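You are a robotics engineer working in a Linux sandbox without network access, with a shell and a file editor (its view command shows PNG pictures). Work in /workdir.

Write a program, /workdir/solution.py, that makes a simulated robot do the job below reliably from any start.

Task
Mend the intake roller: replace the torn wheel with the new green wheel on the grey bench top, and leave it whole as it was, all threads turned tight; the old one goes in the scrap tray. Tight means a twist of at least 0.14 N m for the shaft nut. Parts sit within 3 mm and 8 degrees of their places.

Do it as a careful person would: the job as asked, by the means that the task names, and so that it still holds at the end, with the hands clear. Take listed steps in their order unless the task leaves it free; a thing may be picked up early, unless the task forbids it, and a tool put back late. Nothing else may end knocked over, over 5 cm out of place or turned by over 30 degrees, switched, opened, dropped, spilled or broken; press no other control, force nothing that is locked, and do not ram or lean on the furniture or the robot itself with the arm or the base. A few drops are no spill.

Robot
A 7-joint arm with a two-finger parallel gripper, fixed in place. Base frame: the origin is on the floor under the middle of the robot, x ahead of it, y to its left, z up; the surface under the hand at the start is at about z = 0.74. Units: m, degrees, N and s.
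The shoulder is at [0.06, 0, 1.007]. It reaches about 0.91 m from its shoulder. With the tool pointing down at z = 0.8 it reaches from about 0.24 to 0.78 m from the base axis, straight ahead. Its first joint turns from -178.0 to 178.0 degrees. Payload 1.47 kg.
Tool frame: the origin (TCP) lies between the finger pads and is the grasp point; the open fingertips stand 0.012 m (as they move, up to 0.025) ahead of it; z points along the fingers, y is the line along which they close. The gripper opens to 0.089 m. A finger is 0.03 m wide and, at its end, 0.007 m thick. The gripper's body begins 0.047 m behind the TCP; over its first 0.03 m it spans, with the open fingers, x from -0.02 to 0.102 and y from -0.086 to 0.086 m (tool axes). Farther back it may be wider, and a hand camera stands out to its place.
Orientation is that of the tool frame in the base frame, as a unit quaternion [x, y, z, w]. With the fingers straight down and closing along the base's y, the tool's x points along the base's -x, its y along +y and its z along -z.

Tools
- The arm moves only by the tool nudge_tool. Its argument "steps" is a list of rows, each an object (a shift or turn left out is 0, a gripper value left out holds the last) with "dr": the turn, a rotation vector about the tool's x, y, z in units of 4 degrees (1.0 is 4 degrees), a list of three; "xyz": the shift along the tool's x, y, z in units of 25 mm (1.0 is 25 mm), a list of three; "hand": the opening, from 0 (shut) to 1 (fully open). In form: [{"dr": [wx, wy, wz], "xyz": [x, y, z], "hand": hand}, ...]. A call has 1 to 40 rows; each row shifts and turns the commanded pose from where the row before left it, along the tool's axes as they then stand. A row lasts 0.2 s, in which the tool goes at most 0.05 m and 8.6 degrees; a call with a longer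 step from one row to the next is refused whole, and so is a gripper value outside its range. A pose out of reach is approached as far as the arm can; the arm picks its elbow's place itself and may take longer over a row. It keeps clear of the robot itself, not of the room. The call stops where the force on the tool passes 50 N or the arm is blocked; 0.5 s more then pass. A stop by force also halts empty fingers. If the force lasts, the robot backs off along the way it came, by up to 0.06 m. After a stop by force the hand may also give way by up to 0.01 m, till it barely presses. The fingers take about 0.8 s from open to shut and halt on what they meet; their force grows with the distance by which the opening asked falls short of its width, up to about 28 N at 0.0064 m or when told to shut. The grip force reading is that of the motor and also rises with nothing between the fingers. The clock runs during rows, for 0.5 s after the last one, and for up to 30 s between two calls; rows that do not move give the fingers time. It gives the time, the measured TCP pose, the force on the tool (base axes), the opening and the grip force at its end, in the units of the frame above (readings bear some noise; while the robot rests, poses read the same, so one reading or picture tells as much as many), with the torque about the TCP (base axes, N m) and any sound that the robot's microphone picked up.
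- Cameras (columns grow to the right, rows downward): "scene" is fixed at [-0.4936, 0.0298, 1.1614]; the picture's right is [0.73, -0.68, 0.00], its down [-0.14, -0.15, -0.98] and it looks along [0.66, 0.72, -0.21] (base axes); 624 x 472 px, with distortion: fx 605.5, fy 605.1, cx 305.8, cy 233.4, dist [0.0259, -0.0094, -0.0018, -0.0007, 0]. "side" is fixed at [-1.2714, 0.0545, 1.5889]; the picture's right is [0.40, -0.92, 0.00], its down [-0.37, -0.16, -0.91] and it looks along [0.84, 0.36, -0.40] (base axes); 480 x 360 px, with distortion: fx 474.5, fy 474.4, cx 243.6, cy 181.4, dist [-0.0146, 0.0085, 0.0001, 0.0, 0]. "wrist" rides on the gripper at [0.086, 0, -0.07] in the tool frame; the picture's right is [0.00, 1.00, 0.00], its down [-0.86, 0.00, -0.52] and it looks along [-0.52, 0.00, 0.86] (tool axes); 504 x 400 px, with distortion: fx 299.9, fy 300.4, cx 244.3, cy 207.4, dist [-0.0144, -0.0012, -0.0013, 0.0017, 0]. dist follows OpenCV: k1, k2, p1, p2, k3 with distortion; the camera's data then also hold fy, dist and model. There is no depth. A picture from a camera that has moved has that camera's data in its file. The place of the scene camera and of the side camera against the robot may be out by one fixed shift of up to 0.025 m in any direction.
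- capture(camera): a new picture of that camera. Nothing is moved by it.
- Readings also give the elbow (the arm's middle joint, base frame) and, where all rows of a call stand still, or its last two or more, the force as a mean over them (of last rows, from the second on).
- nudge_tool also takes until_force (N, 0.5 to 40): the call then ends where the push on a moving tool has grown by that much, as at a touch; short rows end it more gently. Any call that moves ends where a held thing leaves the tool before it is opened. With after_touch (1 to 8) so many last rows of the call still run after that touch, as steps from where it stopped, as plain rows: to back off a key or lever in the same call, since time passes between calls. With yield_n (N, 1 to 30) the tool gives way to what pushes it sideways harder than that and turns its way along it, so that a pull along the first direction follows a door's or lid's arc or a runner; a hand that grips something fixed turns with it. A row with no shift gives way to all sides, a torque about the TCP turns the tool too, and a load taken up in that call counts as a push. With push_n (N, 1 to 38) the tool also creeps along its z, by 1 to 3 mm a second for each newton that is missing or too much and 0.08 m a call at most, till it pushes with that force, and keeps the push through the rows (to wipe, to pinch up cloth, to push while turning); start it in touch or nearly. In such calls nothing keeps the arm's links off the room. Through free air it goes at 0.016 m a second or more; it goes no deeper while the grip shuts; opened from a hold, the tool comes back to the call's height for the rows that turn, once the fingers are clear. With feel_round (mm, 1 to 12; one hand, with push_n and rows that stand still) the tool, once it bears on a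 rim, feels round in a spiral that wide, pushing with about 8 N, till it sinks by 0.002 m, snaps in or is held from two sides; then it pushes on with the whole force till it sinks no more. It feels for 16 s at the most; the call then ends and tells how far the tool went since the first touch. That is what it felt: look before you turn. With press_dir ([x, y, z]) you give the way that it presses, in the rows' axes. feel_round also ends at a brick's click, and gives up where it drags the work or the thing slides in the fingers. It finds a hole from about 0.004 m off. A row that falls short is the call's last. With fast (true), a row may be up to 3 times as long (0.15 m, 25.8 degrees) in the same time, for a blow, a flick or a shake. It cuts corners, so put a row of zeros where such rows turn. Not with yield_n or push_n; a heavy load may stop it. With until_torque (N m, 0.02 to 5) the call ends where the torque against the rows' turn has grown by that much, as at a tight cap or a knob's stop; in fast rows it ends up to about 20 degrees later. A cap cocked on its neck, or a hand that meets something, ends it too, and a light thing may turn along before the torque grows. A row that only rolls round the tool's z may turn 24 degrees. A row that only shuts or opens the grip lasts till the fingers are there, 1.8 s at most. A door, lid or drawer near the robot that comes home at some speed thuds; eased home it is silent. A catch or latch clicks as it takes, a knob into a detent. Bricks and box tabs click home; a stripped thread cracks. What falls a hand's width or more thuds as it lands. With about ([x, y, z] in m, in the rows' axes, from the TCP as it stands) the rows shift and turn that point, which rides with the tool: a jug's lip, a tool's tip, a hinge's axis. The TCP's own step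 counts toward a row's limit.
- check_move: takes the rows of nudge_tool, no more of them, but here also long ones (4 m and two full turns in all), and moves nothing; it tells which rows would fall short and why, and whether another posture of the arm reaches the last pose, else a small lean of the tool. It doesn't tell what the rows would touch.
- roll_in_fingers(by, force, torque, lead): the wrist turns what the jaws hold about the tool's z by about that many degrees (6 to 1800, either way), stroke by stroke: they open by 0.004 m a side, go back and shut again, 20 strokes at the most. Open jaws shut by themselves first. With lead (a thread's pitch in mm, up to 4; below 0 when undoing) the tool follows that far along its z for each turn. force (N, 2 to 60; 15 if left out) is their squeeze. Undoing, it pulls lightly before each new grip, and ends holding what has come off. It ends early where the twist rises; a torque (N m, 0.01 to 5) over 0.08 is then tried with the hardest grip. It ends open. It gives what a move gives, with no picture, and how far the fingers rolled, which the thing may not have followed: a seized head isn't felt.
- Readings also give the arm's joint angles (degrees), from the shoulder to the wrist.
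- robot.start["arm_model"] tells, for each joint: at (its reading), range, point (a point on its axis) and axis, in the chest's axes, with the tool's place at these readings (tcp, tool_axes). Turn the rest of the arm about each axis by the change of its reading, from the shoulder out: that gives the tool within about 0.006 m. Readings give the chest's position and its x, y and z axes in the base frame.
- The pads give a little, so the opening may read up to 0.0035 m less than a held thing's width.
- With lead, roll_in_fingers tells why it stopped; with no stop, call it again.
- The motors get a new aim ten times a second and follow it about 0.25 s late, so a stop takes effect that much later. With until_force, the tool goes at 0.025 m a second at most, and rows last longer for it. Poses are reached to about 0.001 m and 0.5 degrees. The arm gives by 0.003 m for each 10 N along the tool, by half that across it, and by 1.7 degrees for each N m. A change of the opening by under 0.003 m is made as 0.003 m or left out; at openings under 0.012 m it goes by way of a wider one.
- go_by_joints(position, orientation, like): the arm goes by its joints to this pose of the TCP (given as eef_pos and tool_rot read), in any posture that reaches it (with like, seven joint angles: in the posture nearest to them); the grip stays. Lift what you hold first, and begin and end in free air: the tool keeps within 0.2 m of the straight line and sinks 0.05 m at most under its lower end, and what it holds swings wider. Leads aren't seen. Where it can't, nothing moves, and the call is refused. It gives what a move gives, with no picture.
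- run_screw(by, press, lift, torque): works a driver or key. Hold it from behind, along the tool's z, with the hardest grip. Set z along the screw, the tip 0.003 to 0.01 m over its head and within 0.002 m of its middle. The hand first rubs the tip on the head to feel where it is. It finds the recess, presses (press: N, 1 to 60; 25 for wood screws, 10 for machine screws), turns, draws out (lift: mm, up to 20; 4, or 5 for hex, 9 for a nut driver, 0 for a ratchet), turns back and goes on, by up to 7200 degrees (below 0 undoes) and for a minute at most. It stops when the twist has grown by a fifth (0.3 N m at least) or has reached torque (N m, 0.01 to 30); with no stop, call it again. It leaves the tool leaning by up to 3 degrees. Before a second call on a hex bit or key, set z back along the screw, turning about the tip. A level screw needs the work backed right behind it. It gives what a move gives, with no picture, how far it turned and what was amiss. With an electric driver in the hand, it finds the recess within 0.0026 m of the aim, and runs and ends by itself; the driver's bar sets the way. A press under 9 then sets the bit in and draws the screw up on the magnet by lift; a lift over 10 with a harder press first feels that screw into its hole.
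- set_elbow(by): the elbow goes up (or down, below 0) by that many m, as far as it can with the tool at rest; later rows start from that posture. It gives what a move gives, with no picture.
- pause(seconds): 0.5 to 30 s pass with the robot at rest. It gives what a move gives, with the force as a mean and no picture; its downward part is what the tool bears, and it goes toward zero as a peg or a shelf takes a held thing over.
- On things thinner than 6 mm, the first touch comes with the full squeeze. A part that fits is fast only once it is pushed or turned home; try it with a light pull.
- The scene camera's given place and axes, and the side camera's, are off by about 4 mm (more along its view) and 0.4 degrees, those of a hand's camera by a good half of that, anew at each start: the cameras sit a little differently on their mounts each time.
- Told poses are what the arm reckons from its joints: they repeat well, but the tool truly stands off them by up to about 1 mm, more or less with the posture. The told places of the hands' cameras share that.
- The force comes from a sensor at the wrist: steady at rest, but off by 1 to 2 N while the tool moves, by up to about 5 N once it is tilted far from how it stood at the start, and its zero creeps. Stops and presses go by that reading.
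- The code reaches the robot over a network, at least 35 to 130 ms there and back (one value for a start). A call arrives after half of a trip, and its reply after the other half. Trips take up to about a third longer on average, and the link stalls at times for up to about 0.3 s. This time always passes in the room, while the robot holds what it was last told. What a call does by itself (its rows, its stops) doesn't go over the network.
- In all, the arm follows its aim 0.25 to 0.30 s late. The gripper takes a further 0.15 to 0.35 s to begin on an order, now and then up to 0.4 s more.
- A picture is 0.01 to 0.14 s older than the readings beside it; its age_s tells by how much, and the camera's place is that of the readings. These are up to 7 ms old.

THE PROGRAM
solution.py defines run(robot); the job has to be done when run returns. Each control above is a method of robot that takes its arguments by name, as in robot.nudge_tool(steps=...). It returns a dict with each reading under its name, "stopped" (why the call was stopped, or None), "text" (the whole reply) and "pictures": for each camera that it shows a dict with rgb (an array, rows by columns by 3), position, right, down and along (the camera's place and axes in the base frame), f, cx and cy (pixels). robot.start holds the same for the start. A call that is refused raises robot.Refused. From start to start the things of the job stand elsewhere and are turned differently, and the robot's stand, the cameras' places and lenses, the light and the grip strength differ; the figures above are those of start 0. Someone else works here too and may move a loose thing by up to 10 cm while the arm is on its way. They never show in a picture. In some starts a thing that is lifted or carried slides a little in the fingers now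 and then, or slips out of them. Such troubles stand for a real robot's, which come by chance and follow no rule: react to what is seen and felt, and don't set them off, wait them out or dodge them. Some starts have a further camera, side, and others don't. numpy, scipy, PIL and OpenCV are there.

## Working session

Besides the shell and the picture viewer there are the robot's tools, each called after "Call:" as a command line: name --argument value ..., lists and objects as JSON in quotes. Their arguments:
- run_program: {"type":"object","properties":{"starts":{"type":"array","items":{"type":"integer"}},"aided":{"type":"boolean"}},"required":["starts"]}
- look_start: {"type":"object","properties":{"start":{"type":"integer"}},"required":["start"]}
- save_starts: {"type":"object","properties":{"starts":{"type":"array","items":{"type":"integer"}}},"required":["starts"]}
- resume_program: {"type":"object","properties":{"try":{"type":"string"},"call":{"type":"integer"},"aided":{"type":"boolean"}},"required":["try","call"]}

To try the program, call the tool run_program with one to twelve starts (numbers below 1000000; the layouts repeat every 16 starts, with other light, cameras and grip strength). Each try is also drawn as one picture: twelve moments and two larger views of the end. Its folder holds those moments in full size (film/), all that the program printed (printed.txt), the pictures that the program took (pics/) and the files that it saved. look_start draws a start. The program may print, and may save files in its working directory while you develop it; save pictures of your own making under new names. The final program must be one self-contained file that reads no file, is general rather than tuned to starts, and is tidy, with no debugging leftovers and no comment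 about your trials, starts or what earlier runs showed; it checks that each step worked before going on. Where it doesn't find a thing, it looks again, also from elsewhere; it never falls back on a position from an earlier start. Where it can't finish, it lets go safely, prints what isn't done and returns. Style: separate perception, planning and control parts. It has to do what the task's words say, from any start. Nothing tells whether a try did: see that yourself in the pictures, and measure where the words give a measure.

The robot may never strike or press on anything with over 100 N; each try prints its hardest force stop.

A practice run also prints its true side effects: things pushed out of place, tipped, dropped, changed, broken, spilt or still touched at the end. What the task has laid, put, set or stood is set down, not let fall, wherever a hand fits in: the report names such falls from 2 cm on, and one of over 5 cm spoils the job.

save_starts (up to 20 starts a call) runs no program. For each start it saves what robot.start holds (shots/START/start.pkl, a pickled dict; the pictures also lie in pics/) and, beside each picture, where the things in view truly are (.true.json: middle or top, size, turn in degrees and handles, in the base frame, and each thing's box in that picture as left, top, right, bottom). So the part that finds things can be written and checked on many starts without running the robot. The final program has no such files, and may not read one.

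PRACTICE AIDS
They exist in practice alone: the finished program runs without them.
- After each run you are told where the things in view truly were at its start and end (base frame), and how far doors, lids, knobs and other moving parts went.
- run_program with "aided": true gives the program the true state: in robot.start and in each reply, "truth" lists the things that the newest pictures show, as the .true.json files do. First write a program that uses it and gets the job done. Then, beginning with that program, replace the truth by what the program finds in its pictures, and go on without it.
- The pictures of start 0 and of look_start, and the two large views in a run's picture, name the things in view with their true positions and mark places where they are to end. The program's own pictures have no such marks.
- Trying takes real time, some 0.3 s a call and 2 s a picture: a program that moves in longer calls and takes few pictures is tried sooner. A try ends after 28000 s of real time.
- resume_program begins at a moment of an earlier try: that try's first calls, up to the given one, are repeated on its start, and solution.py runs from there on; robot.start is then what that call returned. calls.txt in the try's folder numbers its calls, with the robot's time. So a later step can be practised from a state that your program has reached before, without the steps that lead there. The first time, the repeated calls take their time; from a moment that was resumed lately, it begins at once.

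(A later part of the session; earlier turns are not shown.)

View /workdir/dev/z.png

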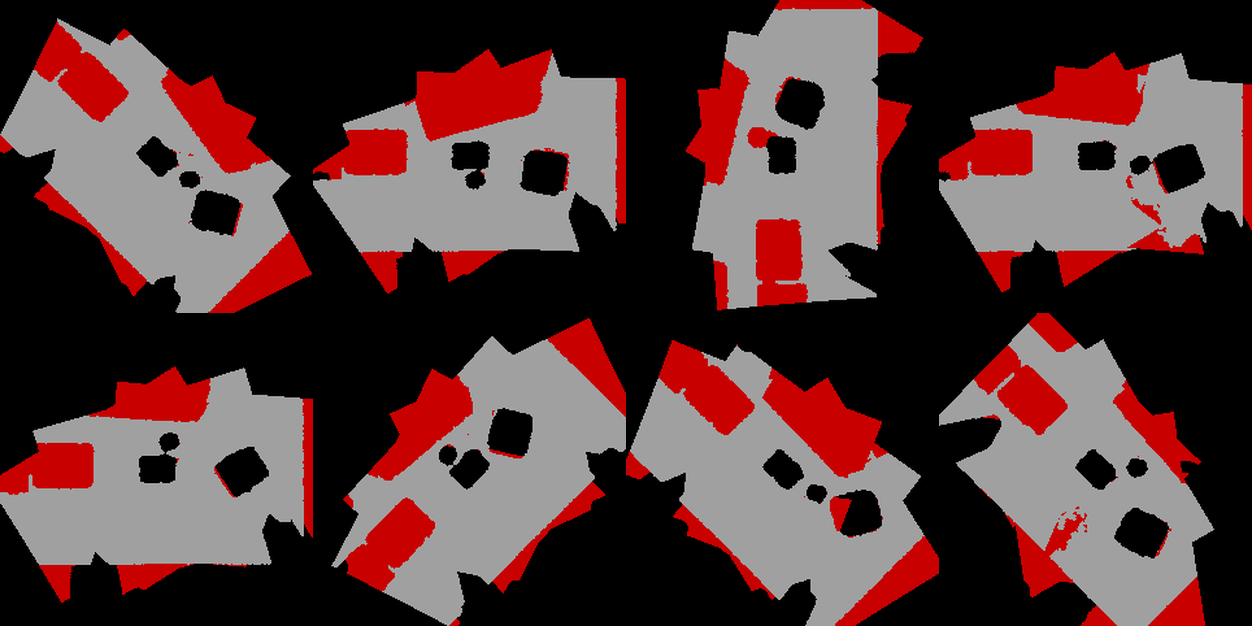

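```bash
cd /workdir && ls -la . src dev && cat src/a_geometry.py
```

```text
.:
total 40
drwxr-xr-x  8 agent agent 4096 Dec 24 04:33 .
drwxr-xr-x 22 root  root  4096 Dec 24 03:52 ..
drwxr-xr-x  2 agent agent 4096 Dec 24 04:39 dev
drwxr-xr-x  2 agent agent 4096 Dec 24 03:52 pics
drwxr-xr-x 15 agent agent 4096 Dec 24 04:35 runs
drwxr-xr-x 18 agent agent 4096 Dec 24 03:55 shots
-rw-r--r--  1 agent agent 4426 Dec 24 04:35 solution.py
drwxr-xr-x  2 agent agent 4096 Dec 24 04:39 src
drwxr-xr-x  3 agent agent 4096 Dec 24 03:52 start0

dev:
total 12072
drwxr-xr-x 2 agent agent    4096 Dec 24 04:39 .
drwxr-xr-x 8 agent agent    4096 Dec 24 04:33 ..
-rw-r--r-- 1 agent agent    1030 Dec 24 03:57 e1.py
-rw-r--r-- 1 agent agent    1459 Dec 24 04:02 e2.py
-rw-r--r-- 1 agent agent    1651 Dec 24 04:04 e3.py
-rw-r--r-- 1 agent agent    2130 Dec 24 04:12 e4.py
-rw-r--r-- 1 agent agent    2401 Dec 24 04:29 e5.py
-rw-r--r-- 1 agent agent    1365 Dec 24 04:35 e6.py
-rw-r--r-- 1 agent agent    1297 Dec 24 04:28 geo.py
-rw-r--r-- 1 agent agent     133 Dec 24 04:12 lg.sh
-rw-r--r-- 1 agent agent    3061 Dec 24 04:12 lib0.py
-rw-r--r-- 1 agent agent 4055267 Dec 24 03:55 m_scene.png
-rw-r--r-- 1 agent agent 4038359 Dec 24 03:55 m_side.png
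-rw-r--r-- 1 agent agent 3987886 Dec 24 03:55 m_wrist.png
-rw-r--r-- 1 agent agent     568 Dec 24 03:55 mont.py
-rw-r--r-- 1 agent agent    1420 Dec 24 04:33 t.py
-rw-r--r-- 1 agent agent    1088 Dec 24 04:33 t1.py
-rw-r--r-- 1 agent agent    2319 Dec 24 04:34 t2.py
-rw-r--r-- 1 agent agent    2021 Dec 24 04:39 t3.py
-rw-r--r-- 1 agent agent     435 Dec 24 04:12 v.py
-rw-r--r-- 1 agent agent  203285 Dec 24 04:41 z.png

src:
total 44
drwxr-xr-x 2 agent agent  4096 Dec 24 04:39 .
drwxr-xr-x 8 agent agent  4096 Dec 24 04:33 ..
-rw-r--r-- 1 agent agent 10512 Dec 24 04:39 a_geometry.py
-rw-r--r-- 1 agent agent 10283 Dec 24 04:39 b_view.py
-rw-r--r-- 1 agent agent 11496 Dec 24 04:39 c_find.py
"""Mend the intake roller: swap its torn wheel for the new one and rebuild it.

The nut and the parts above the torn wheel are taken off and set down on free
bench, the torn wheel is laid in the scrap tray, and the stack is built up again
with the new wheel before the nut is turned tight.

Layout of this file: geometry and models, perception, planning, control, the job.
Units are m, degrees, N and s; places are in the base frame unless said otherwise.
"""
import itertools
from dataclasses import dataclass

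import cv2
import numpy as np
from scipy import ndimage
from scipy.optimize import least_squares
from scipy.spatial.transform import Rotation

# ======================================================================
# Geometry and models
# ======================================================================

X, Y, UP = np.eye(3)
LEVEL = np.array([1.0, 1.0, 0.0])
SHOULDER = np.array([0.06, 0.0, 1.007])
NOMINAL_BENCH = 0.74


def turn(degrees):
    """Rotation matrix of a rotation vector given in degrees."""
    return Rotation.from_rotvec(np.radians(degrees)).as_matrix()


def turn_of(matrix):
    return np.degrees(Rotation.from_matrix(matrix).as_rotvec())


def swing(source, target):
    """The shortest rotation that takes one unit vector to another."""
    axis = np.cross(source, target)
    size = np.linalg.norm(axis)
    if size < 1e-9:
        return np.eye(3)
    return turn(axis / size * np.degrees(np.arctan2(size, source @ target)))


def angle_between(first, second):
    return np.degrees(np.arctan2(np.linalg.norm(np.cross(first, second)), first @ second))


def wrap(angle, period=360.0):
    return (angle + period / 2) % period - period / 2


def heading(azimuth):
    return np.array([np.cos(np.radians(azimuth)), np.sin(np.radians(azimuth)), 0.0])


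def azimuth_of(vector):
    return np.degrees(np.arctan2(vector[1], vector[0]))


def bearing(point):
    """Azimuth of a point as seen from the shoulder."""
    return azimuth_of(point - SHOULDER)


def span(first, second):
    """Level distance between two points."""
    return np.linalg.norm((np.asarray(first) - second)[..., :2], axis=-1)


def at_height(point, z):
    return np.array([point[0], point[1], z])


@dataclass(frozen=True, eq=False)
class Pose:
    """A frame: its origin p and its axes as the columns of R."""
    p: np.ndarray
    R: np.ndarray

    @staticmethod
    def upright(point, yaw=0.0):
        return Pose(np.array(point, float), turn(UP * yaw))

    def __matmul__(self, other):
        return Pose(self.p + self.R @ other.p, self.R @ other.R)

    def inverse(self):
        return Pose(-self.R.T @ self.p, self.R.T)

    def outward(self, points):
        return points @ self.R.T + self.p

    def inward(self, points):
        return (points - self.p) @ self.R

    def shifted(self, shift):
        return Pose(self.p + shift, self.R)

    def at_height(self, z):
        return Pose(at_height(self.p, z), self.R)

    def turned(self, rotation, about):
        return Pose(about + rotation @ (self.p - about), rotation @ self.R)

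    @property
    def axis(self):
        return self.R[:, 2]

    @property
    def yaw(self):
        return azimuth_of(self.R[:, 0])


def circle(radius, count):
    """Points and outward normals round a circle."""
    angles = (np.arange(count) + 0.5) * 2 * np.pi / count
    normals = np.column_stack([np.cos(angles), np.sin(angles)])
    return radius * normals, normals


def segment(start, end, count):
    """Points along a line, short of its ends, with normals to its right."""
    start, end = np.asarray(start), np.asarray(end)
    along = (end - start) / np.linalg.norm(end - start)
    shares = (np.arange(count) + 1.0) / (count + 1)
    return start + shares[:, None] * (end - start), np.tile([along[1], -along[0]], (count, 1))


def polygon(corners, count):
    return join([segment(a, b, count) for a, b in zip(corners, np.roll(corners, -1, axis=0))])


def join(outlines):
    return tuple(np.concatenate(column) for column in zip(*outlines))


def hollow(outline):
    return outline[0], -outline[1]


class Prism:
    """A flat outline drawn out along z, with its origin in the middle of its foot.

    The outlines' normals point away from the material, and `solid` tells where
    the material is. The edge points are those of both ends and, on a round prism,
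    those of the mantle, which show as its silhouette.
    """
    MANTLE_LINES = 48

    def __init__(self, colour, radius, height, solid, outlines, bottom=0.0, bevel=0.0007, is_round=True):
        self.colour, self.radius, self.height, self.solid, self.is_round = colour, radius, height, solid, is_round
        self.slab = (bottom + 1.5 * bevel, height - 1.5 * bevel)
        self.middle = UP * height / 2
        rings = [(join(outlines), z, False) for z in (height - bevel, bottom + bevel)]
        if is_round:
            rings += [(circle(radius, self.MANTLE_LINES), z, True) for z in np.linspace(bottom, height, 11)[1:-1]]
        self.points = np.concatenate([np.insert(ring[0], 2, z, axis=1) for ring, z, _ in rings])
        self.normals = np.concatenate([np.insert(ring[1], 2, 0, axis=1) for ring, _, _ in rings])
        self.mantle = np.concatenate([np.full(len(ring[0]), flag) for ring, _, flag in rings])
        self.tangents = np.where(self.mantle[:, None], UP, np.cross(UP, self.normals))

    @property
    def width(self):
        return 2 * self.radius

    def hides(self, points, eye):
        """Which points (own frame) have material between them and the eye."""
        rays = eye - points
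        rays /= np.linalg.norm(rays, axis=1, keepdims=True)
        rise = np.where(np.abs(rays[:, 2]) < 1e-6, 1e-6, rays[:, 2])
        ends = np.sort((np.array(self.slab) - points[:, 2:]) / rise[:, None], axis=1)
        nearest = np.sum((self.middle - points) * rays, axis=1)
        size = np.hypot(self.radius, self.height / 2)
        first = np.maximum(ends[:, 0], np.maximum(nearest - size, 0.0))
        last = np.minimum(ends[:, 1], nearest + size)
        steps = first[:, None] + (last - first)[:, None] * np.linspace(0, 1, 14) ** 1.5
        track = points[:, None, :2] + steps[..., None] * rays[:, None, :2]
        return (last > first) & self.solid(track).any(axis=1)


HEX_BORE = 0.0067       # half the bore's width across its flats; a flat faces each part's x
HEX_FACES = np.array([heading(60 * k)[:2] for k in range(6)])
HEX_OUTLINE = hollow(polygon([heading(60 * k + 30)[:2] * HEX_BORE / np.cos(np.pi / 6)
                              for k in range(6)], 5))


def outside_hex(xy):
    return (xy @ HEX_FACES.T).max(axis=-1) > HEX_BORE


def hex_ring(colour, radius, height):
    return Prism(colour, radius, height,
                 lambda xy: (np.linalg.norm(xy, axis=-1) < radius) & outside_hex(xy),
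                 [circle(radius, 48), HEX_OUTLINE])


def spoked_wheel(colour):
    tyre, rim, hub, half_spoke = 0.0254, 0.0217, 0.0105, 0.0011
    spokes = [(heading(60 * k + 2.7)[:2] * hub, heading(60 * k + 21.9)[:2] * rim) for k in range(6)]
    sides = [segment(root, tip, 1)[1][0] for root, tip in spokes]

    def solid(xy):
        radius = np.linalg.norm(xy, axis=-1)
        filled = (radius > rim) | (radius < hub)
        for (root, tip), side in zip(spokes, sides):
            filled |= (np.abs((xy - root) @ side) < half_spoke) & (xy @ (tip - root) > 0)
        return filled & (radius < tyre) & outside_hex(xy)

    flanks = []
    for (root, tip), side in zip(spokes, sides):
        shift = side * half_spoke
        flanks += [segment(root + shift, tip + shift, 4), segment(tip - shift, root - shift, 4)]
    return Prism(colour, tyre, 0.022, solid,
                 [circle(tyre, 66), hollow(circle(rim, 54)), circle(hub, 24), HEX_OUTLINE, *flanks])


def knurled_nut():
    radius, bore = 0.014, 0.0045
    return Prism("gold", radius, 0.015,
                 lambda xy: np.abs(np.linalg.norm(xy, axis=-1) - (radius + bore) / 2) < (radius - bore) / 2,
                 [circle(radius, 60), hollow(circle(bore, 24))], bottom=0.005, bevel=0.0005)


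def block(colour, half_x, half_y, height):
    corners = np.array([[1, -1], [1, 1], [-1, 1], [-1, -1]]) * [half_x, half_y]
    return Prism(colour, np.hypot(half_x, half_y), height,
                 lambda xy: (np.abs(xy) < [half_x, half_y]).all(axis=-1), [polygon(corners, 24)], is_round=False)


WHEEL = spoked_wheel("green")
TORN_WHEEL = spoked_wheel("dark")
SPACER = hex_ring("pale", 0.0105, 0.020)
COLLAR = hex_ring("blue", 0.014, 0.012)
PULLEY = hex_ring("dark", 0.020, 0.016)
NUT = knurled_nut()
PLATE = block("red", 0.0602, 0.042, 0.006)
BOSS = block("red", 0.024, 0.020, 0.030)
TRAY = block("gold", 0.065, 0.065, 0.040)
TRAY_FLOOR = 0.004

STACK = (PULLEY, WHEEL, SPACER, WHEEL, SPACER, WHEEL, COLLAR, NUT)
SEATS = (0.030, 0.046, 0.068, 0.088, 0.110, 0.1295, 0.1512, 0.1651)   # their feet above the bench
HEX_TOP = 0.161         # where the shaft's hexagon gives way to the threaded stud
STUD_TOP = 0.174
SHAFT_RADIUS = 0.0074
THREAD_PITCH = 0.00125

FULL_OPENING = 0.089
HALF_FINGER = 0.015


def finger_reach(opening):
    """How far the fingertips stand ahead of the TCP: they swing on links."""
    link, splay = 0.055, 0.0355
    now = splay - (FULL_OPENING - opening) / 2
    return 0.012 + np.sqrt(link ** 2 - now ** 2) - np.sqrt(link ** 2 - splay ** 2)


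def finger_boxes(opening):
    """The fingers and their links as boxes (low and high corner) in the tool frame."""
    tip, pad, knuckle = finger_reach(opening), opening / 2, 0.054 + 0.37 * opening
    left = np.array([[[-0.016, pad, tip - 0.042], [0.016, pad + 0.0075, tip]],
                     [[-0.009, pad, tip - 0.042], [0.009, pad + 0.016, tip - 0.006]],
                     [[-0.015, pad, tip - 0.060], [0.015, pad + 0.028, tip - 0.034]],
                     [[-0.015, 0.020, -0.100], [0.015, knuckle, tip - 0.048]]])
    right = left.copy()
    right[:, :, 1] = -left[:, ::-1, 1]
    return np.concatenate([left, right])


HAND_BOXES = np.array([[[-0.025, -0.050, -0.080], [0.025, 0.050, -0.046]],     # palm
                       [[-0.033, -0.053, -0.125], [0.033, 0.053, -0.080]],     # body
                       [[-0.040, -0.050, -0.290], [0.040, 0.050, -0.125]],     # flange and wrist
                       [[-0.058, -0.018, -0.125], [-0.030, 0.018, -0.085]],    # box on the back
                       [[0.073, -0.015, -0.105], [0.108, 0.015, -0.066]],      # camera
                       [[0.030, -0.008, -0.135], [0.085, 0.008, -0.090]]])     # its bracket
```

```bash
cd /workdir && cat src/b_view.py
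```

```text
# ======================================================================
# Perception
# ======================================================================

class Picture:
    """The pixels of one picture, its lens, and what is read from them."""

    def __init__(self, data):
        self.rgb = np.asarray(data["rgb"], np.float32)
        self.matrix = np.array([[data["f"], 0, data["cx"]], [0, data.get("fy", data["f"]), data["cy"]], [0, 0, 1]])
        self.distortion = np.array(data.get("dist", np.zeros(5)), float)
        self.smooth = cv2.GaussianBlur(self.rgb, (0, 0), 0.8)
        self.tones = np.sqrt(self.smooth + 12.0)
        plain = self.smooth[(np.ptp(self.smooth, axis=2) < 0.35 * self.smooth.max(axis=2))
                            & (self.smooth.max(axis=2) > 60)]
        self.balanced = self.smooth / (np.median(plain, axis=0) if len(plain) > 500 else 128.0)
        self.colours = self._name_colours()
        self._flow = self._edge_flow()
        self._blurred_flow = {}

    def _name_colours(self):
        """Masks of the job's colours; the grey of the bench counts as 1."""
        r, g, b = np.moveaxis(self.balanced + 0.03, 2, 0)
        high, low = self.balanced.max(axis=2), self.balanced.min(axis=2)
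        masks = {"green": (g > 1.35 * r) & (g > 1.5 * b),
                 "red": (r > 1.9 * g) & (r > 1.9 * b) & (g < 1.6 * b),
                 "gold": (r > 2.4 * b) & (g > 1.7 * b) & (g > 0.48 * r) & (g < r),
                 "blue": (b > 1.7 * r) & (b > 1.2 * g),
                 "pale": low > 0.7 * high}
        masks["dark"] = (high < 0.7) & ~masks["green"] & ~masks["blue"] & ~masks["red"]
        return {name: mask.astype(np.float32) for name, mask in masks.items()}

    def _edge_flow(self):
        """Edge directions as doubled angles, of length 1 on clear edges and 0 on plain ground."""
        gx = cv2.Sobel(self.tones, cv2.CV_32F, 1, 0, scale=1 / 8)
        gy = cv2.Sobel(self.tones, cv2.CV_32F, 0, 1, scale=1 / 8)
        xx, yy, xy = (gx * gx).mean(axis=2), (gy * gy).mean(axis=2), (gx * gy).mean(axis=2)
        crest = cv2.dilate(xx + yy, np.ones((3, 3), np.uint8))
        return np.dstack([xx - yy, 2 * xy]) / (crest + 0.12 ** 2)[..., None]

    def pixels(self, local):
        """Where points given in the camera's frame appear."""
        depth = np.maximum(local[..., 2], 1e-3)
        x, y = np.clip(local[..., 0] / depth, -2, 2), np.clip(local[..., 1] / depth, -2, 2)
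        k1, k2, p1, p2, k3 = self.distortion
        r = x * x + y * y
        gain = 1 + r * (k1 + r * (k2 + r * k3))
        u = x * gain + 2 * p1 * x * y + p2 * (r + 2 * x * x)
        v = y * gain + p1 * (r + 2 * y * y) + 2 * p2 * x * y
        return np.stack([u, v], axis=-1) * np.diag(self.matrix)[:2] + self.matrix[:2, 2]

    def rays(self, pixels):
        flat = cv2.undistortPoints(np.asarray(pixels, float).reshape(-1, 1, 2), self.matrix, self.distortion)
        return np.column_stack([flat[:, 0], np.ones(len(flat))])

    def contains(self, pixels, margin=3):
        limits = np.array(self.rgb.shape[1::-1]) - 1 - margin
        return ((pixels >= margin) & (pixels <= limits)).all(axis=-1)

    @staticmethod
    def sample(layer, pixels):
        """Values of a picture layer at an array of pixels; 0 outside it."""
        where = [pixels[..., 1], pixels[..., 0]]
        if layer.ndim == 2:
            return ndimage.map_coordinates(layer, where, order=1)
        return np.stack([ndimage.map_coordinates(layer[..., k], where, order=1)
                         for k in range(layer.shape[2])], axis=-1)

    def agreement(self, pixels, normals, blur):
        """From -1 to 1: how well edges near these pixels run across the given normals."""
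        if blur not in self._blurred_flow:
            self._blurred_flow[blur] = cv2.GaussianBlur(self._flow, (0, 0), blur)
        flow = self.sample(self._blurred_flow[blur], pixels)
        nx, ny = normals[..., 0], normals[..., 1]
        return flow[..., 0] * (nx * nx - ny * ny) + flow[..., 1] * 2 * nx * ny

    def nearest_edges(self, pixels, normals, reach, by_colour):
        """Offsets along the normals to the nearest clear edge, and weights for them.

        With by_colour a change of brightness alone, as at a shadow, is no edge.
        """
        step = 0.5
        offsets = np.arange(-reach - 1.0, reach + 1.01, step)
        profile = self.sample(self.smooth, pixels[:, None] + offsets[:, None] * normals[:, None])
        if by_colour:
            profile = profile - profile.min(axis=2, keepdims=True)
        slope = np.sqrt(((profile[:, 2:] - profile[:, :-2]) ** 2).mean(axis=2))
        before, middle, after, offsets = slope[:, :-2], slope[:, 1:-1], slope[:, 2:], offsets[2:-2]
        merit = middle * ((middle >= before) & (middle >= after)) * np.exp(-(offsets / reach) ** 2)
        best = np.arange(len(pixels)), merit.argmax(axis=1)
        bend = np.minimum(before[best] - 2 * middle[best] + after[best], -1e-6)
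        fraction = np.clip((before[best] - after[best]) / (2 * bend), -0.5, 0.5)
        return offsets[best[1]] + step * fraction, merit[best] ** 2 / (merit[best] ** 2 + 8.0 ** 2)


@dataclass(frozen=True, eq=False)
class View:
    """A picture with the camera's pose and, for the wrist camera, the hand's state."""
    picture: Picture
    camera: Pose
    tool: Pose = None
    opening: float = FULL_OPENING

    def remounted(self, mount):
        return View(self.picture, self.tool @ mount, self.tool, self.opening)

    def project(self, points):
        return self.picture.pixels(self.camera.inward(points))

    def on_level(self, pixels, z):
        """The points at height z that these pixels look at."""
        rays = self.picture.rays(pixels) @ self.camera.R.T
        return self.camera.p + rays * (z - self.camera.p[2]) / np.minimum(rays[:, 2:], -1e-3)

    def shows(self, points, bodies=(), margin=0.0005):
        """Which points lie in the picture and not behind a finger or one of the bodies."""
        shown = self.picture.contains(self.project(points))
        for body in bodies:
            shown &= ~body.shape.hides(body.pose.inward(points), body.pose.inward(self.camera.p))
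        if self.tool is not None:
            eye = self.tool.inward(self.camera.p)
            rays = self.tool.inward(points) - eye
            rays[np.abs(rays) < 1e-9] = 1e-9
            for low, high in finger_boxes(self.opening):
                a, b = (low - margin - eye) / rays, (high + margin - eye) / rays
                enter, leave = np.minimum(a, b).max(axis=-1), np.maximum(a, b).min(axis=-1)
                shown &= ~((enter < leave) & (enter < 1) & (leave > 0))
        return shown

    def share(self, colour, points):
        """The share of the points (last but one axis) that appear in this colour."""
        return self.picture.sample(self.picture.colours[colour], self.project(points)).mean(axis=-1)

    def project_edges(self, points, tangents):
        pixels = self.project(points)
        along = self.project(points + 1e-4 * tangents) - pixels
        along /= np.linalg.norm(along, axis=-1, keepdims=True) + 1e-12
        return pixels, along[..., ::-1] * [1, -1]


def told_camera(data):
    axes = np.column_stack([data["right"], data["down"], data["along"]])
    return Pose(np.array(data["position"], float), Rotation.from_matrix(axes).as_matrix())


@dataclass(frozen=True, eq=False)
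class Body:
    shape: Prism
    pose: Pose

    @property
    def middle(self):
        return self.pose.outward(self.shape.middle)

    def moved(self, shift=(0, 0, 0), rotation=(0, 0, 0)):
        """Turned about its own middle, then shifted."""
        return Body(self.shape, self.pose.turned(turn(rotation), self.middle).shifted(np.asarray(shift)))

    def visible_edges(self, view, others=()):
        """A mask of the shape's edge points that the view can show."""
        shape = self.shape
        sight = self.pose.inward(view.camera.p) - shape.points
        across = np.linalg.norm(sight[:, :2], axis=1)
        grazing = np.abs(np.sum(sight * shape.normals, axis=1)) < across * np.sin(np.pi / shape.MANTLE_LINES)
        mask = ~shape.mantle | (grazing & (across > 0.7 * np.abs(sight[:, 2])))
        points = self.pose.outward((shape.points + 1e-4 * shape.normals)[mask])
        mask[mask] = view.shows(points, {self, *others})
        return mask

    def edges(self, mask):
        return self.pose.outward(self.shape.points[mask]), self.shape.tangents[mask] @ self.pose.R.T


def support(view, body, others=(), blur=0.5):
    """From about 0 to 1: how much of the body's outline the picture bears out."""
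    mask = body.visible_edges(view, others)
    if mask.sum() < 12:
        return 0.0
    return float(view.picture.agreement(*view.project_edges(*body.edges(mask)), blur).mean())


def fit_edges(scene, spreads, reaches=(3.0, 2.0, 1.5), others=()):
    """Fit model outlines to picture edges.

    scene(x) lists (view, bodies) for the parameters x, which are expected to lie
    within `spreads` of zero. Edges are sought within each reach (pixels) in turn.
    The other bodies only hide edges.
    """
    spreads = np.asarray(spreads, float)
    x = np.zeros(len(spreads))
    for reach in reaches:
        targets = []
        for view, bodies in scene(x * spreads):
            for body in bodies:
                mask = body.visible_edges(view, [*bodies, *others])
                pixels, normals = view.project_edges(*body.edges(mask))
                offsets, weights = view.picture.nearest_edges(pixels, normals, reach, not body.shape.is_round)
                targets.append((body.shape.points[mask], pixels + offsets[:, None] * normals, normals, weights))

        def misfit(trial, targets=targets, scale=reach / 3):
            placed = [(view, body) for view, bodies in scene(trial * spreads) for body in bodies]
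            terms = [trial]
            for (view, body), (points, found, normals, weights) in zip(placed, targets):
                gaps = np.sum((view.project(body.pose.outward(points)) - found) * normals, axis=1)
                terms.append(np.sign(gaps) * scale * np.sqrt(weights * np.log1p((gaps / scale) ** 2)))
            return np.concatenate(terms)

        x = least_squares(misfit, x, max_nfev=12, ftol=1e-4).x
    return x * spreads
```

```bash
cd /workdir && cat src/c_find.py
```

```text
def grid(half, step, first=X, second=Y):
    """Offsets on a square grid along two axes."""
    ticks = np.arange(-round(half / step), round(half / step) + 1) * step
    return (ticks[:, None, None] * first + ticks[None, :, None] * second).reshape(-1, 3)


def ring(radius, z, count=16):
    return np.insert(circle(radius, count)[0], 2, z, axis=1)


def blobs(mask, least_area):
    """The connected patches of a mask, each as (mask, area, centre)."""
    count, labels, stats, centres = cv2.connectedComponentsWithStats(mask.astype(np.uint8))
    return [(labels == k, stats[k, cv2.CC_STAT_AREA], centres[k])
            for k in range(1, count) if stats[k, cv2.CC_STAT_AREA] >= least_area]


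def grown(mask, pixels):
    """A mask widened by so many pixels, or narrowed if below zero."""
    kernel = cv2.getStructuringElement(cv2.MORPH_ELLIPSE, (2 * abs(pixels) + 1,) * 2)
    return (cv2.dilate if pixels > 0 else cv2.erode)(mask.astype(np.uint8), kernel) > 0


def silhouette(view, clouds):
    """A mask of the convex outlines of some clouds of points."""
    mask = np.zeros(view.picture.rgb.shape[:2], np.uint8)
    for points in clouds:
        cv2.fillConvexPoly(mask, cv2.convexHull(np.round(view.project(points)).astype(np.int32)), 1)
    return mask > 0


def covered(view, bodies):
    """A mask of the pixels that show the fingers or one of the bodies."""
    fingers = [view.tool.outward(np.array(list(itertools.product(*box.T)))) for box in finger_boxes(view.opening)]
    outlines = [body.pose.outward(body.shape.points) for body in bodies]
    return grown(silhouette(view, fingers), 7) | grown(silhouette(view, outlines), 3)


def stack_body(base, index, shape=None):
    return Body(shape or STACK[index], base.shifted(UP * SEATS[index]))


def roller_bodies(base, shapes=STACK):
    """The roller's plate and the given parts on its shaft."""
    return [Body(PLATE, base)] + [stack_body(base, index, shape) for index, shape in enumerate(shapes)]


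def spot_roller(view, bench):
    """Rough pose of the whole roller by its colours (red plate, green wheels, gold nut), or None."""
    plate = np.insert(PLATE.points[:96:4, :2], 2, PLATE.height, axis=1)
    nut = ring(0.009, SEATS[-1] + NUT.height - 0.002)
    wheels = np.concatenate([ring(0.0235, seat + 0.018) for seat, shape in zip(SEATS, STACK) if shape is WHEEL])
    best_score, best = 0.12, None
    for _, _, centre in blobs(grown(view.picture.colours["red"], 2), 120):
        middle = at_height(view.on_level(centre, bench + 0.01)[0], bench)
        if span(middle, SHOULDER) > 0.95:
            continue
        places = (middle + grid(0.07, 0.004))[:, None]
        stack = view.share("gold", places + nut) * np.sqrt(view.share("green", places + wheels))
        for yaw in range(0, 180, 6):
            edge = plate @ turn(UP * yaw).T
            score = stack * (view.share("red", places + edge * [0.87, 0.87, 1])
                             - 0.5 * view.share("red", places + edge * [1.15, 1.15, 1]))
            if score.max() > best_score:
                best_score, best = score.max(), Pose.upright(places[score.argmax(), 0], yaw)
    return best


def fit_roller_and_mount(views, base, mount, reaches):
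    """Refine the whole roller's pose together with the camera's place on the hand."""
    def unpack(x):
        return Pose.upright(base.p + x[:3], base.yaw + x[3]), Pose(mount.p + x[4:7], turn(x[7:]) @ mount.R)

    def scene(x):
        trial_base, trial_mount = unpack(x)
        bodies = roller_bodies(trial_base)
        return [(view.remounted(trial_mount), [bodies[0], *bodies[-3:]]) for view in views]

    return unpack(fit_edges(scene, [0.01] * 3 + [4] + [0.004] * 3 + [0.3] * 3, reaches))


def refit_roller(view, base, shapes, held):
    """The roller's level place as this view has it."""
    def scene(x):
        bodies = roller_bodies(base.shifted(at_height(x, 0)), shapes)
        return [(view, [bodies[0], *bodies[-2:], *held])]

    return base.shifted(at_height(fit_edges(scene, [0.001] * 2), 0))


def greenness(views, base, index):
    """The share of a stacked wheel's tyre that looks green."""
    tyre = base.outward(ring(WHEEL.radius + 0.0003, SEATS[index] + WHEEL.height / 2, 36))
    seen = [view.picture.sample(view.picture.colours["green"],
                                view.project(tyre[view.shows(tyre, roller_bodies(base))])) for view in views]
    return np.concatenate(seen).mean()


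def match(view, guesses, shifts, refine, others=(), tries=3):
    """The best fitting of some guessed bodies, each tried at all shifts, and its support."""
    ranked = []
    for body in guesses:
        points, tangents = body.edges(body.visible_edges(view, others))
        if len(points) < 12:
            continue
        every = 1 + len(points) // 170
        normals = view.project_edges(points[::every], tangents[::every])[1]
        scores = view.picture.agreement(view.project(points[::every] + shifts[:, None]), normals, 1.0).mean(axis=1)
        ranked.append((scores.max(), body.moved(shifts[scores.argmax()])))
    ranked.sort(key=lambda entry: -entry[0])
    fitted = [refine(body) for _, body in ranked[:tries]]
    return max(((body, support(view, body, others)) for body in fitted), key=lambda entry: entry[1],
               default=(None, 0.0))


def standing_ways(shape, place):
    """The shape upright on a place, at each yaw that looks different."""
    yaws = [0] if shape is NUT else range(0, 60 if shape.is_round else 90, 5)
    return [Body(shape, Pose.upright(place, yaw)) for yaw in yaws]


def fallen_ways(shape, place):
    """The shape upside down or on its side on a place."""
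    flipped = [body.moved(rotation=X * 180) for body in standing_ways(shape, place) if shape in (WHEEL, TORN_WHEEL)]
    lying = Body(shape, Pose.upright(place)).moved(UP * (shape.radius - shape.height / 2), Y * 90)
    return flipped + [lying.moved(rotation=UP * yaw) for yaw in range(0, 360 if shape is NUT else 180, 10)]


def locate_resting(view, guesses, doubt, others=()):
    """Fit a thing at rest, which is within `doubt` of one of the guesses, and give its support."""
    def refine(body):
        def placed(x):
            return body.moved(x[:3], UP * x[3])
        return placed(fit_edges(lambda x: [(view, [placed(x)])], [0.003, 0.003, 0.0003, 5], (2.5, 1.5), others))

    pixel = np.linalg.norm(guesses[0].middle - view.camera.p) / view.picture.matrix[0, 0]
    return match(view, guesses, grid(doubt, 1.5 * pixel), refine, others)


def locate_held(view, expected):
    """Fit a part between the pads, where it can only slide and turn in their plane; give its support."""
    across, closing, along = view.tool.R.T

    def refine(body):
        def placed(x):
            return body.moved(view.tool.R @ x[:3], closing * x[3] + body.pose.axis * x[4])
        return placed(fit_edges(lambda x: [(view, [placed(x)])], [0.002, 0.0003, 0.002, 3, 5], (4, 2.5, 1.5)))

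    def guesses(pitches):
        yaws = [0] if expected.shape is NUT else range(-30, 30, 6)
        return [expected.moved(rotation=expected.pose.axis * yaw).moved(rotation=closing * pitch)
                for yaw in yaws for pitch in pitches]

    near = match(view, guesses([0]), grid(0.004, 0.0006, across, along), refine, tries=2)
    far = match(view, guesses(range(-42, 43, 7)), grid(0.014, 0.001, across, along), refine)
    return far if far[1] > near[1] + 0.02 else near


def plain_ground(view):
    """A mask of the grey, edgeless pixels."""
    soft = cv2.GaussianBlur(view.picture.balanced, (0, 0), 1.0)
    shade = np.log(soft.mean(axis=2) + 0.25)
    slope = np.hypot(cv2.Sobel(shade, cv2.CV_32F, 1, 0), cv2.Sobel(shade, cv2.CV_32F, 0, 1)) / 8
    plain = (np.ptp(soft, axis=2) < 0.11) & (soft.mean(axis=2) > 0.3) & (slope < 0.025)
    specks = ~plain & ~grown(grown(~plain, -1), 4)
    return grown(grown(plain | specks, -3), 3)


def find_loose(view, shape, bench, bench_mask, known):
    """All things of this shape that lie about in a view from above, other than the known bodies."""
    colours = {name: mask > 0 for name, mask in view.picture.colours.items()}
    hidden = covered(view, known)
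    if shape is SPACER:
        bright = colours["green"] | colours["blue"] | colours["gold"] | colours["red"]
        mask = grown(grown(~bench_mask & ~hidden & ~grown(grown(bright, -1), 4), -3), 3)
    elif shape is TORN_WHEEL:
        mask = grown(grown(grown(colours["dark"] & ~colours["gold"] & ~bench_mask & ~hidden, 2), -7), 5)
    else:
        mask = grown(grown(colours[shape.colour] & ~hidden, 3), -3)
    ground = bench_mask | hidden | colours["red"] | colours["gold"]
    found = []
    for patch, area, centre in blobs(mask, 30):
        place = at_height(view.on_level(centre, bench + 0.7 * shape.height)[0], bench)
        pixel = view.camera.inward(place)[2] / view.picture.matrix[0, 0]
        size = area * pixel ** 2 / (np.pi * shape.radius ** 2)
        if not 0.22 < size < (5.0 if shape is SPACER else 2.5):
            continue
        if ground[grown(patch, 11) & ~grown(patch, 7)].mean() < 0.45:
            continue
        guesses = standing_ways(shape, place) + (fallen_ways(shape, place) if shape.is_round else [])
        body, score = locate_resting(view, guesses, max(0.012, 0.5 * shape.radius), known)
        if score > 0.3:
            found.append((body, score))
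    return found


class BenchMap:
    """Where round the roller the bench has been seen to be bare."""
    CELL, HALF = 0.005, 0.6

    def __init__(self, centre):
        self.centre = centre
        self.places = centre + grid(self.HALF, self.CELL)
        self.size = (round(np.sqrt(len(self.places))),) * 2
        self.bare = np.zeros(len(self.places), bool)
        self.taken = np.zeros(len(self.places), bool)

    def mask(self, view):
        """The pixels of a view that show bare bench: plain ground that joins bench already known."""
        seeds = self.places[self.bare | ((span(self.places, self.centre) < 0.11) & ~self.taken)]
        pixels = np.round(view.project(seeds[view.shows(seeds)])).astype(int)
        mask = np.zeros(view.picture.rgb.shape[:2], bool)
        cell = (self.CELL * view.picture.matrix[0, 0] / (view.camera.p[2] - self.centre[2])) ** 2
        patches = [(patch[pixels[:, 1], pixels[:, 0]].sum(), patch, area)
                   for patch, area, _ in blobs(plain_ground(view), 200)]
        most = max((hits for hits, _, _ in patches), default=0)
        for hits, patch, area in patches:
            if hits > 20 and (hits == most or hits * cell > 0.5 * area):
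                mask |= patch
        return mask

    def update(self, view, mask, bodies):
        """Enter what a view shows; bench hidden by the known bodies stays as it was."""
        pixels = view.project(self.places)
        hidden = view.picture.sample(grown(covered(view, bodies), 6).astype(np.float32), pixels) > 0
        bare = view.picture.sample(mask.astype(np.float32), pixels) > 0.5
        seen = view.picture.contains(pixels, 6) & (bare | ~hidden)
        self.bare[seen], self.taken[seen] = bare[seen], ~bare[seen]

    def clutter(self):
        """The rims of whatever else takes up the bench, and of the bench itself."""
        taken = grown(grown(self.taken.reshape(self.size), -2), 2)
        return self.places[(taken & ~grown(taken, -1)).ravel()]

    def room(self):
        """For each place, the radius of bare bench round it."""
        return ndimage.distance_transform_edt(self.bare.reshape(self.size)).ravel() * self.CELL
```

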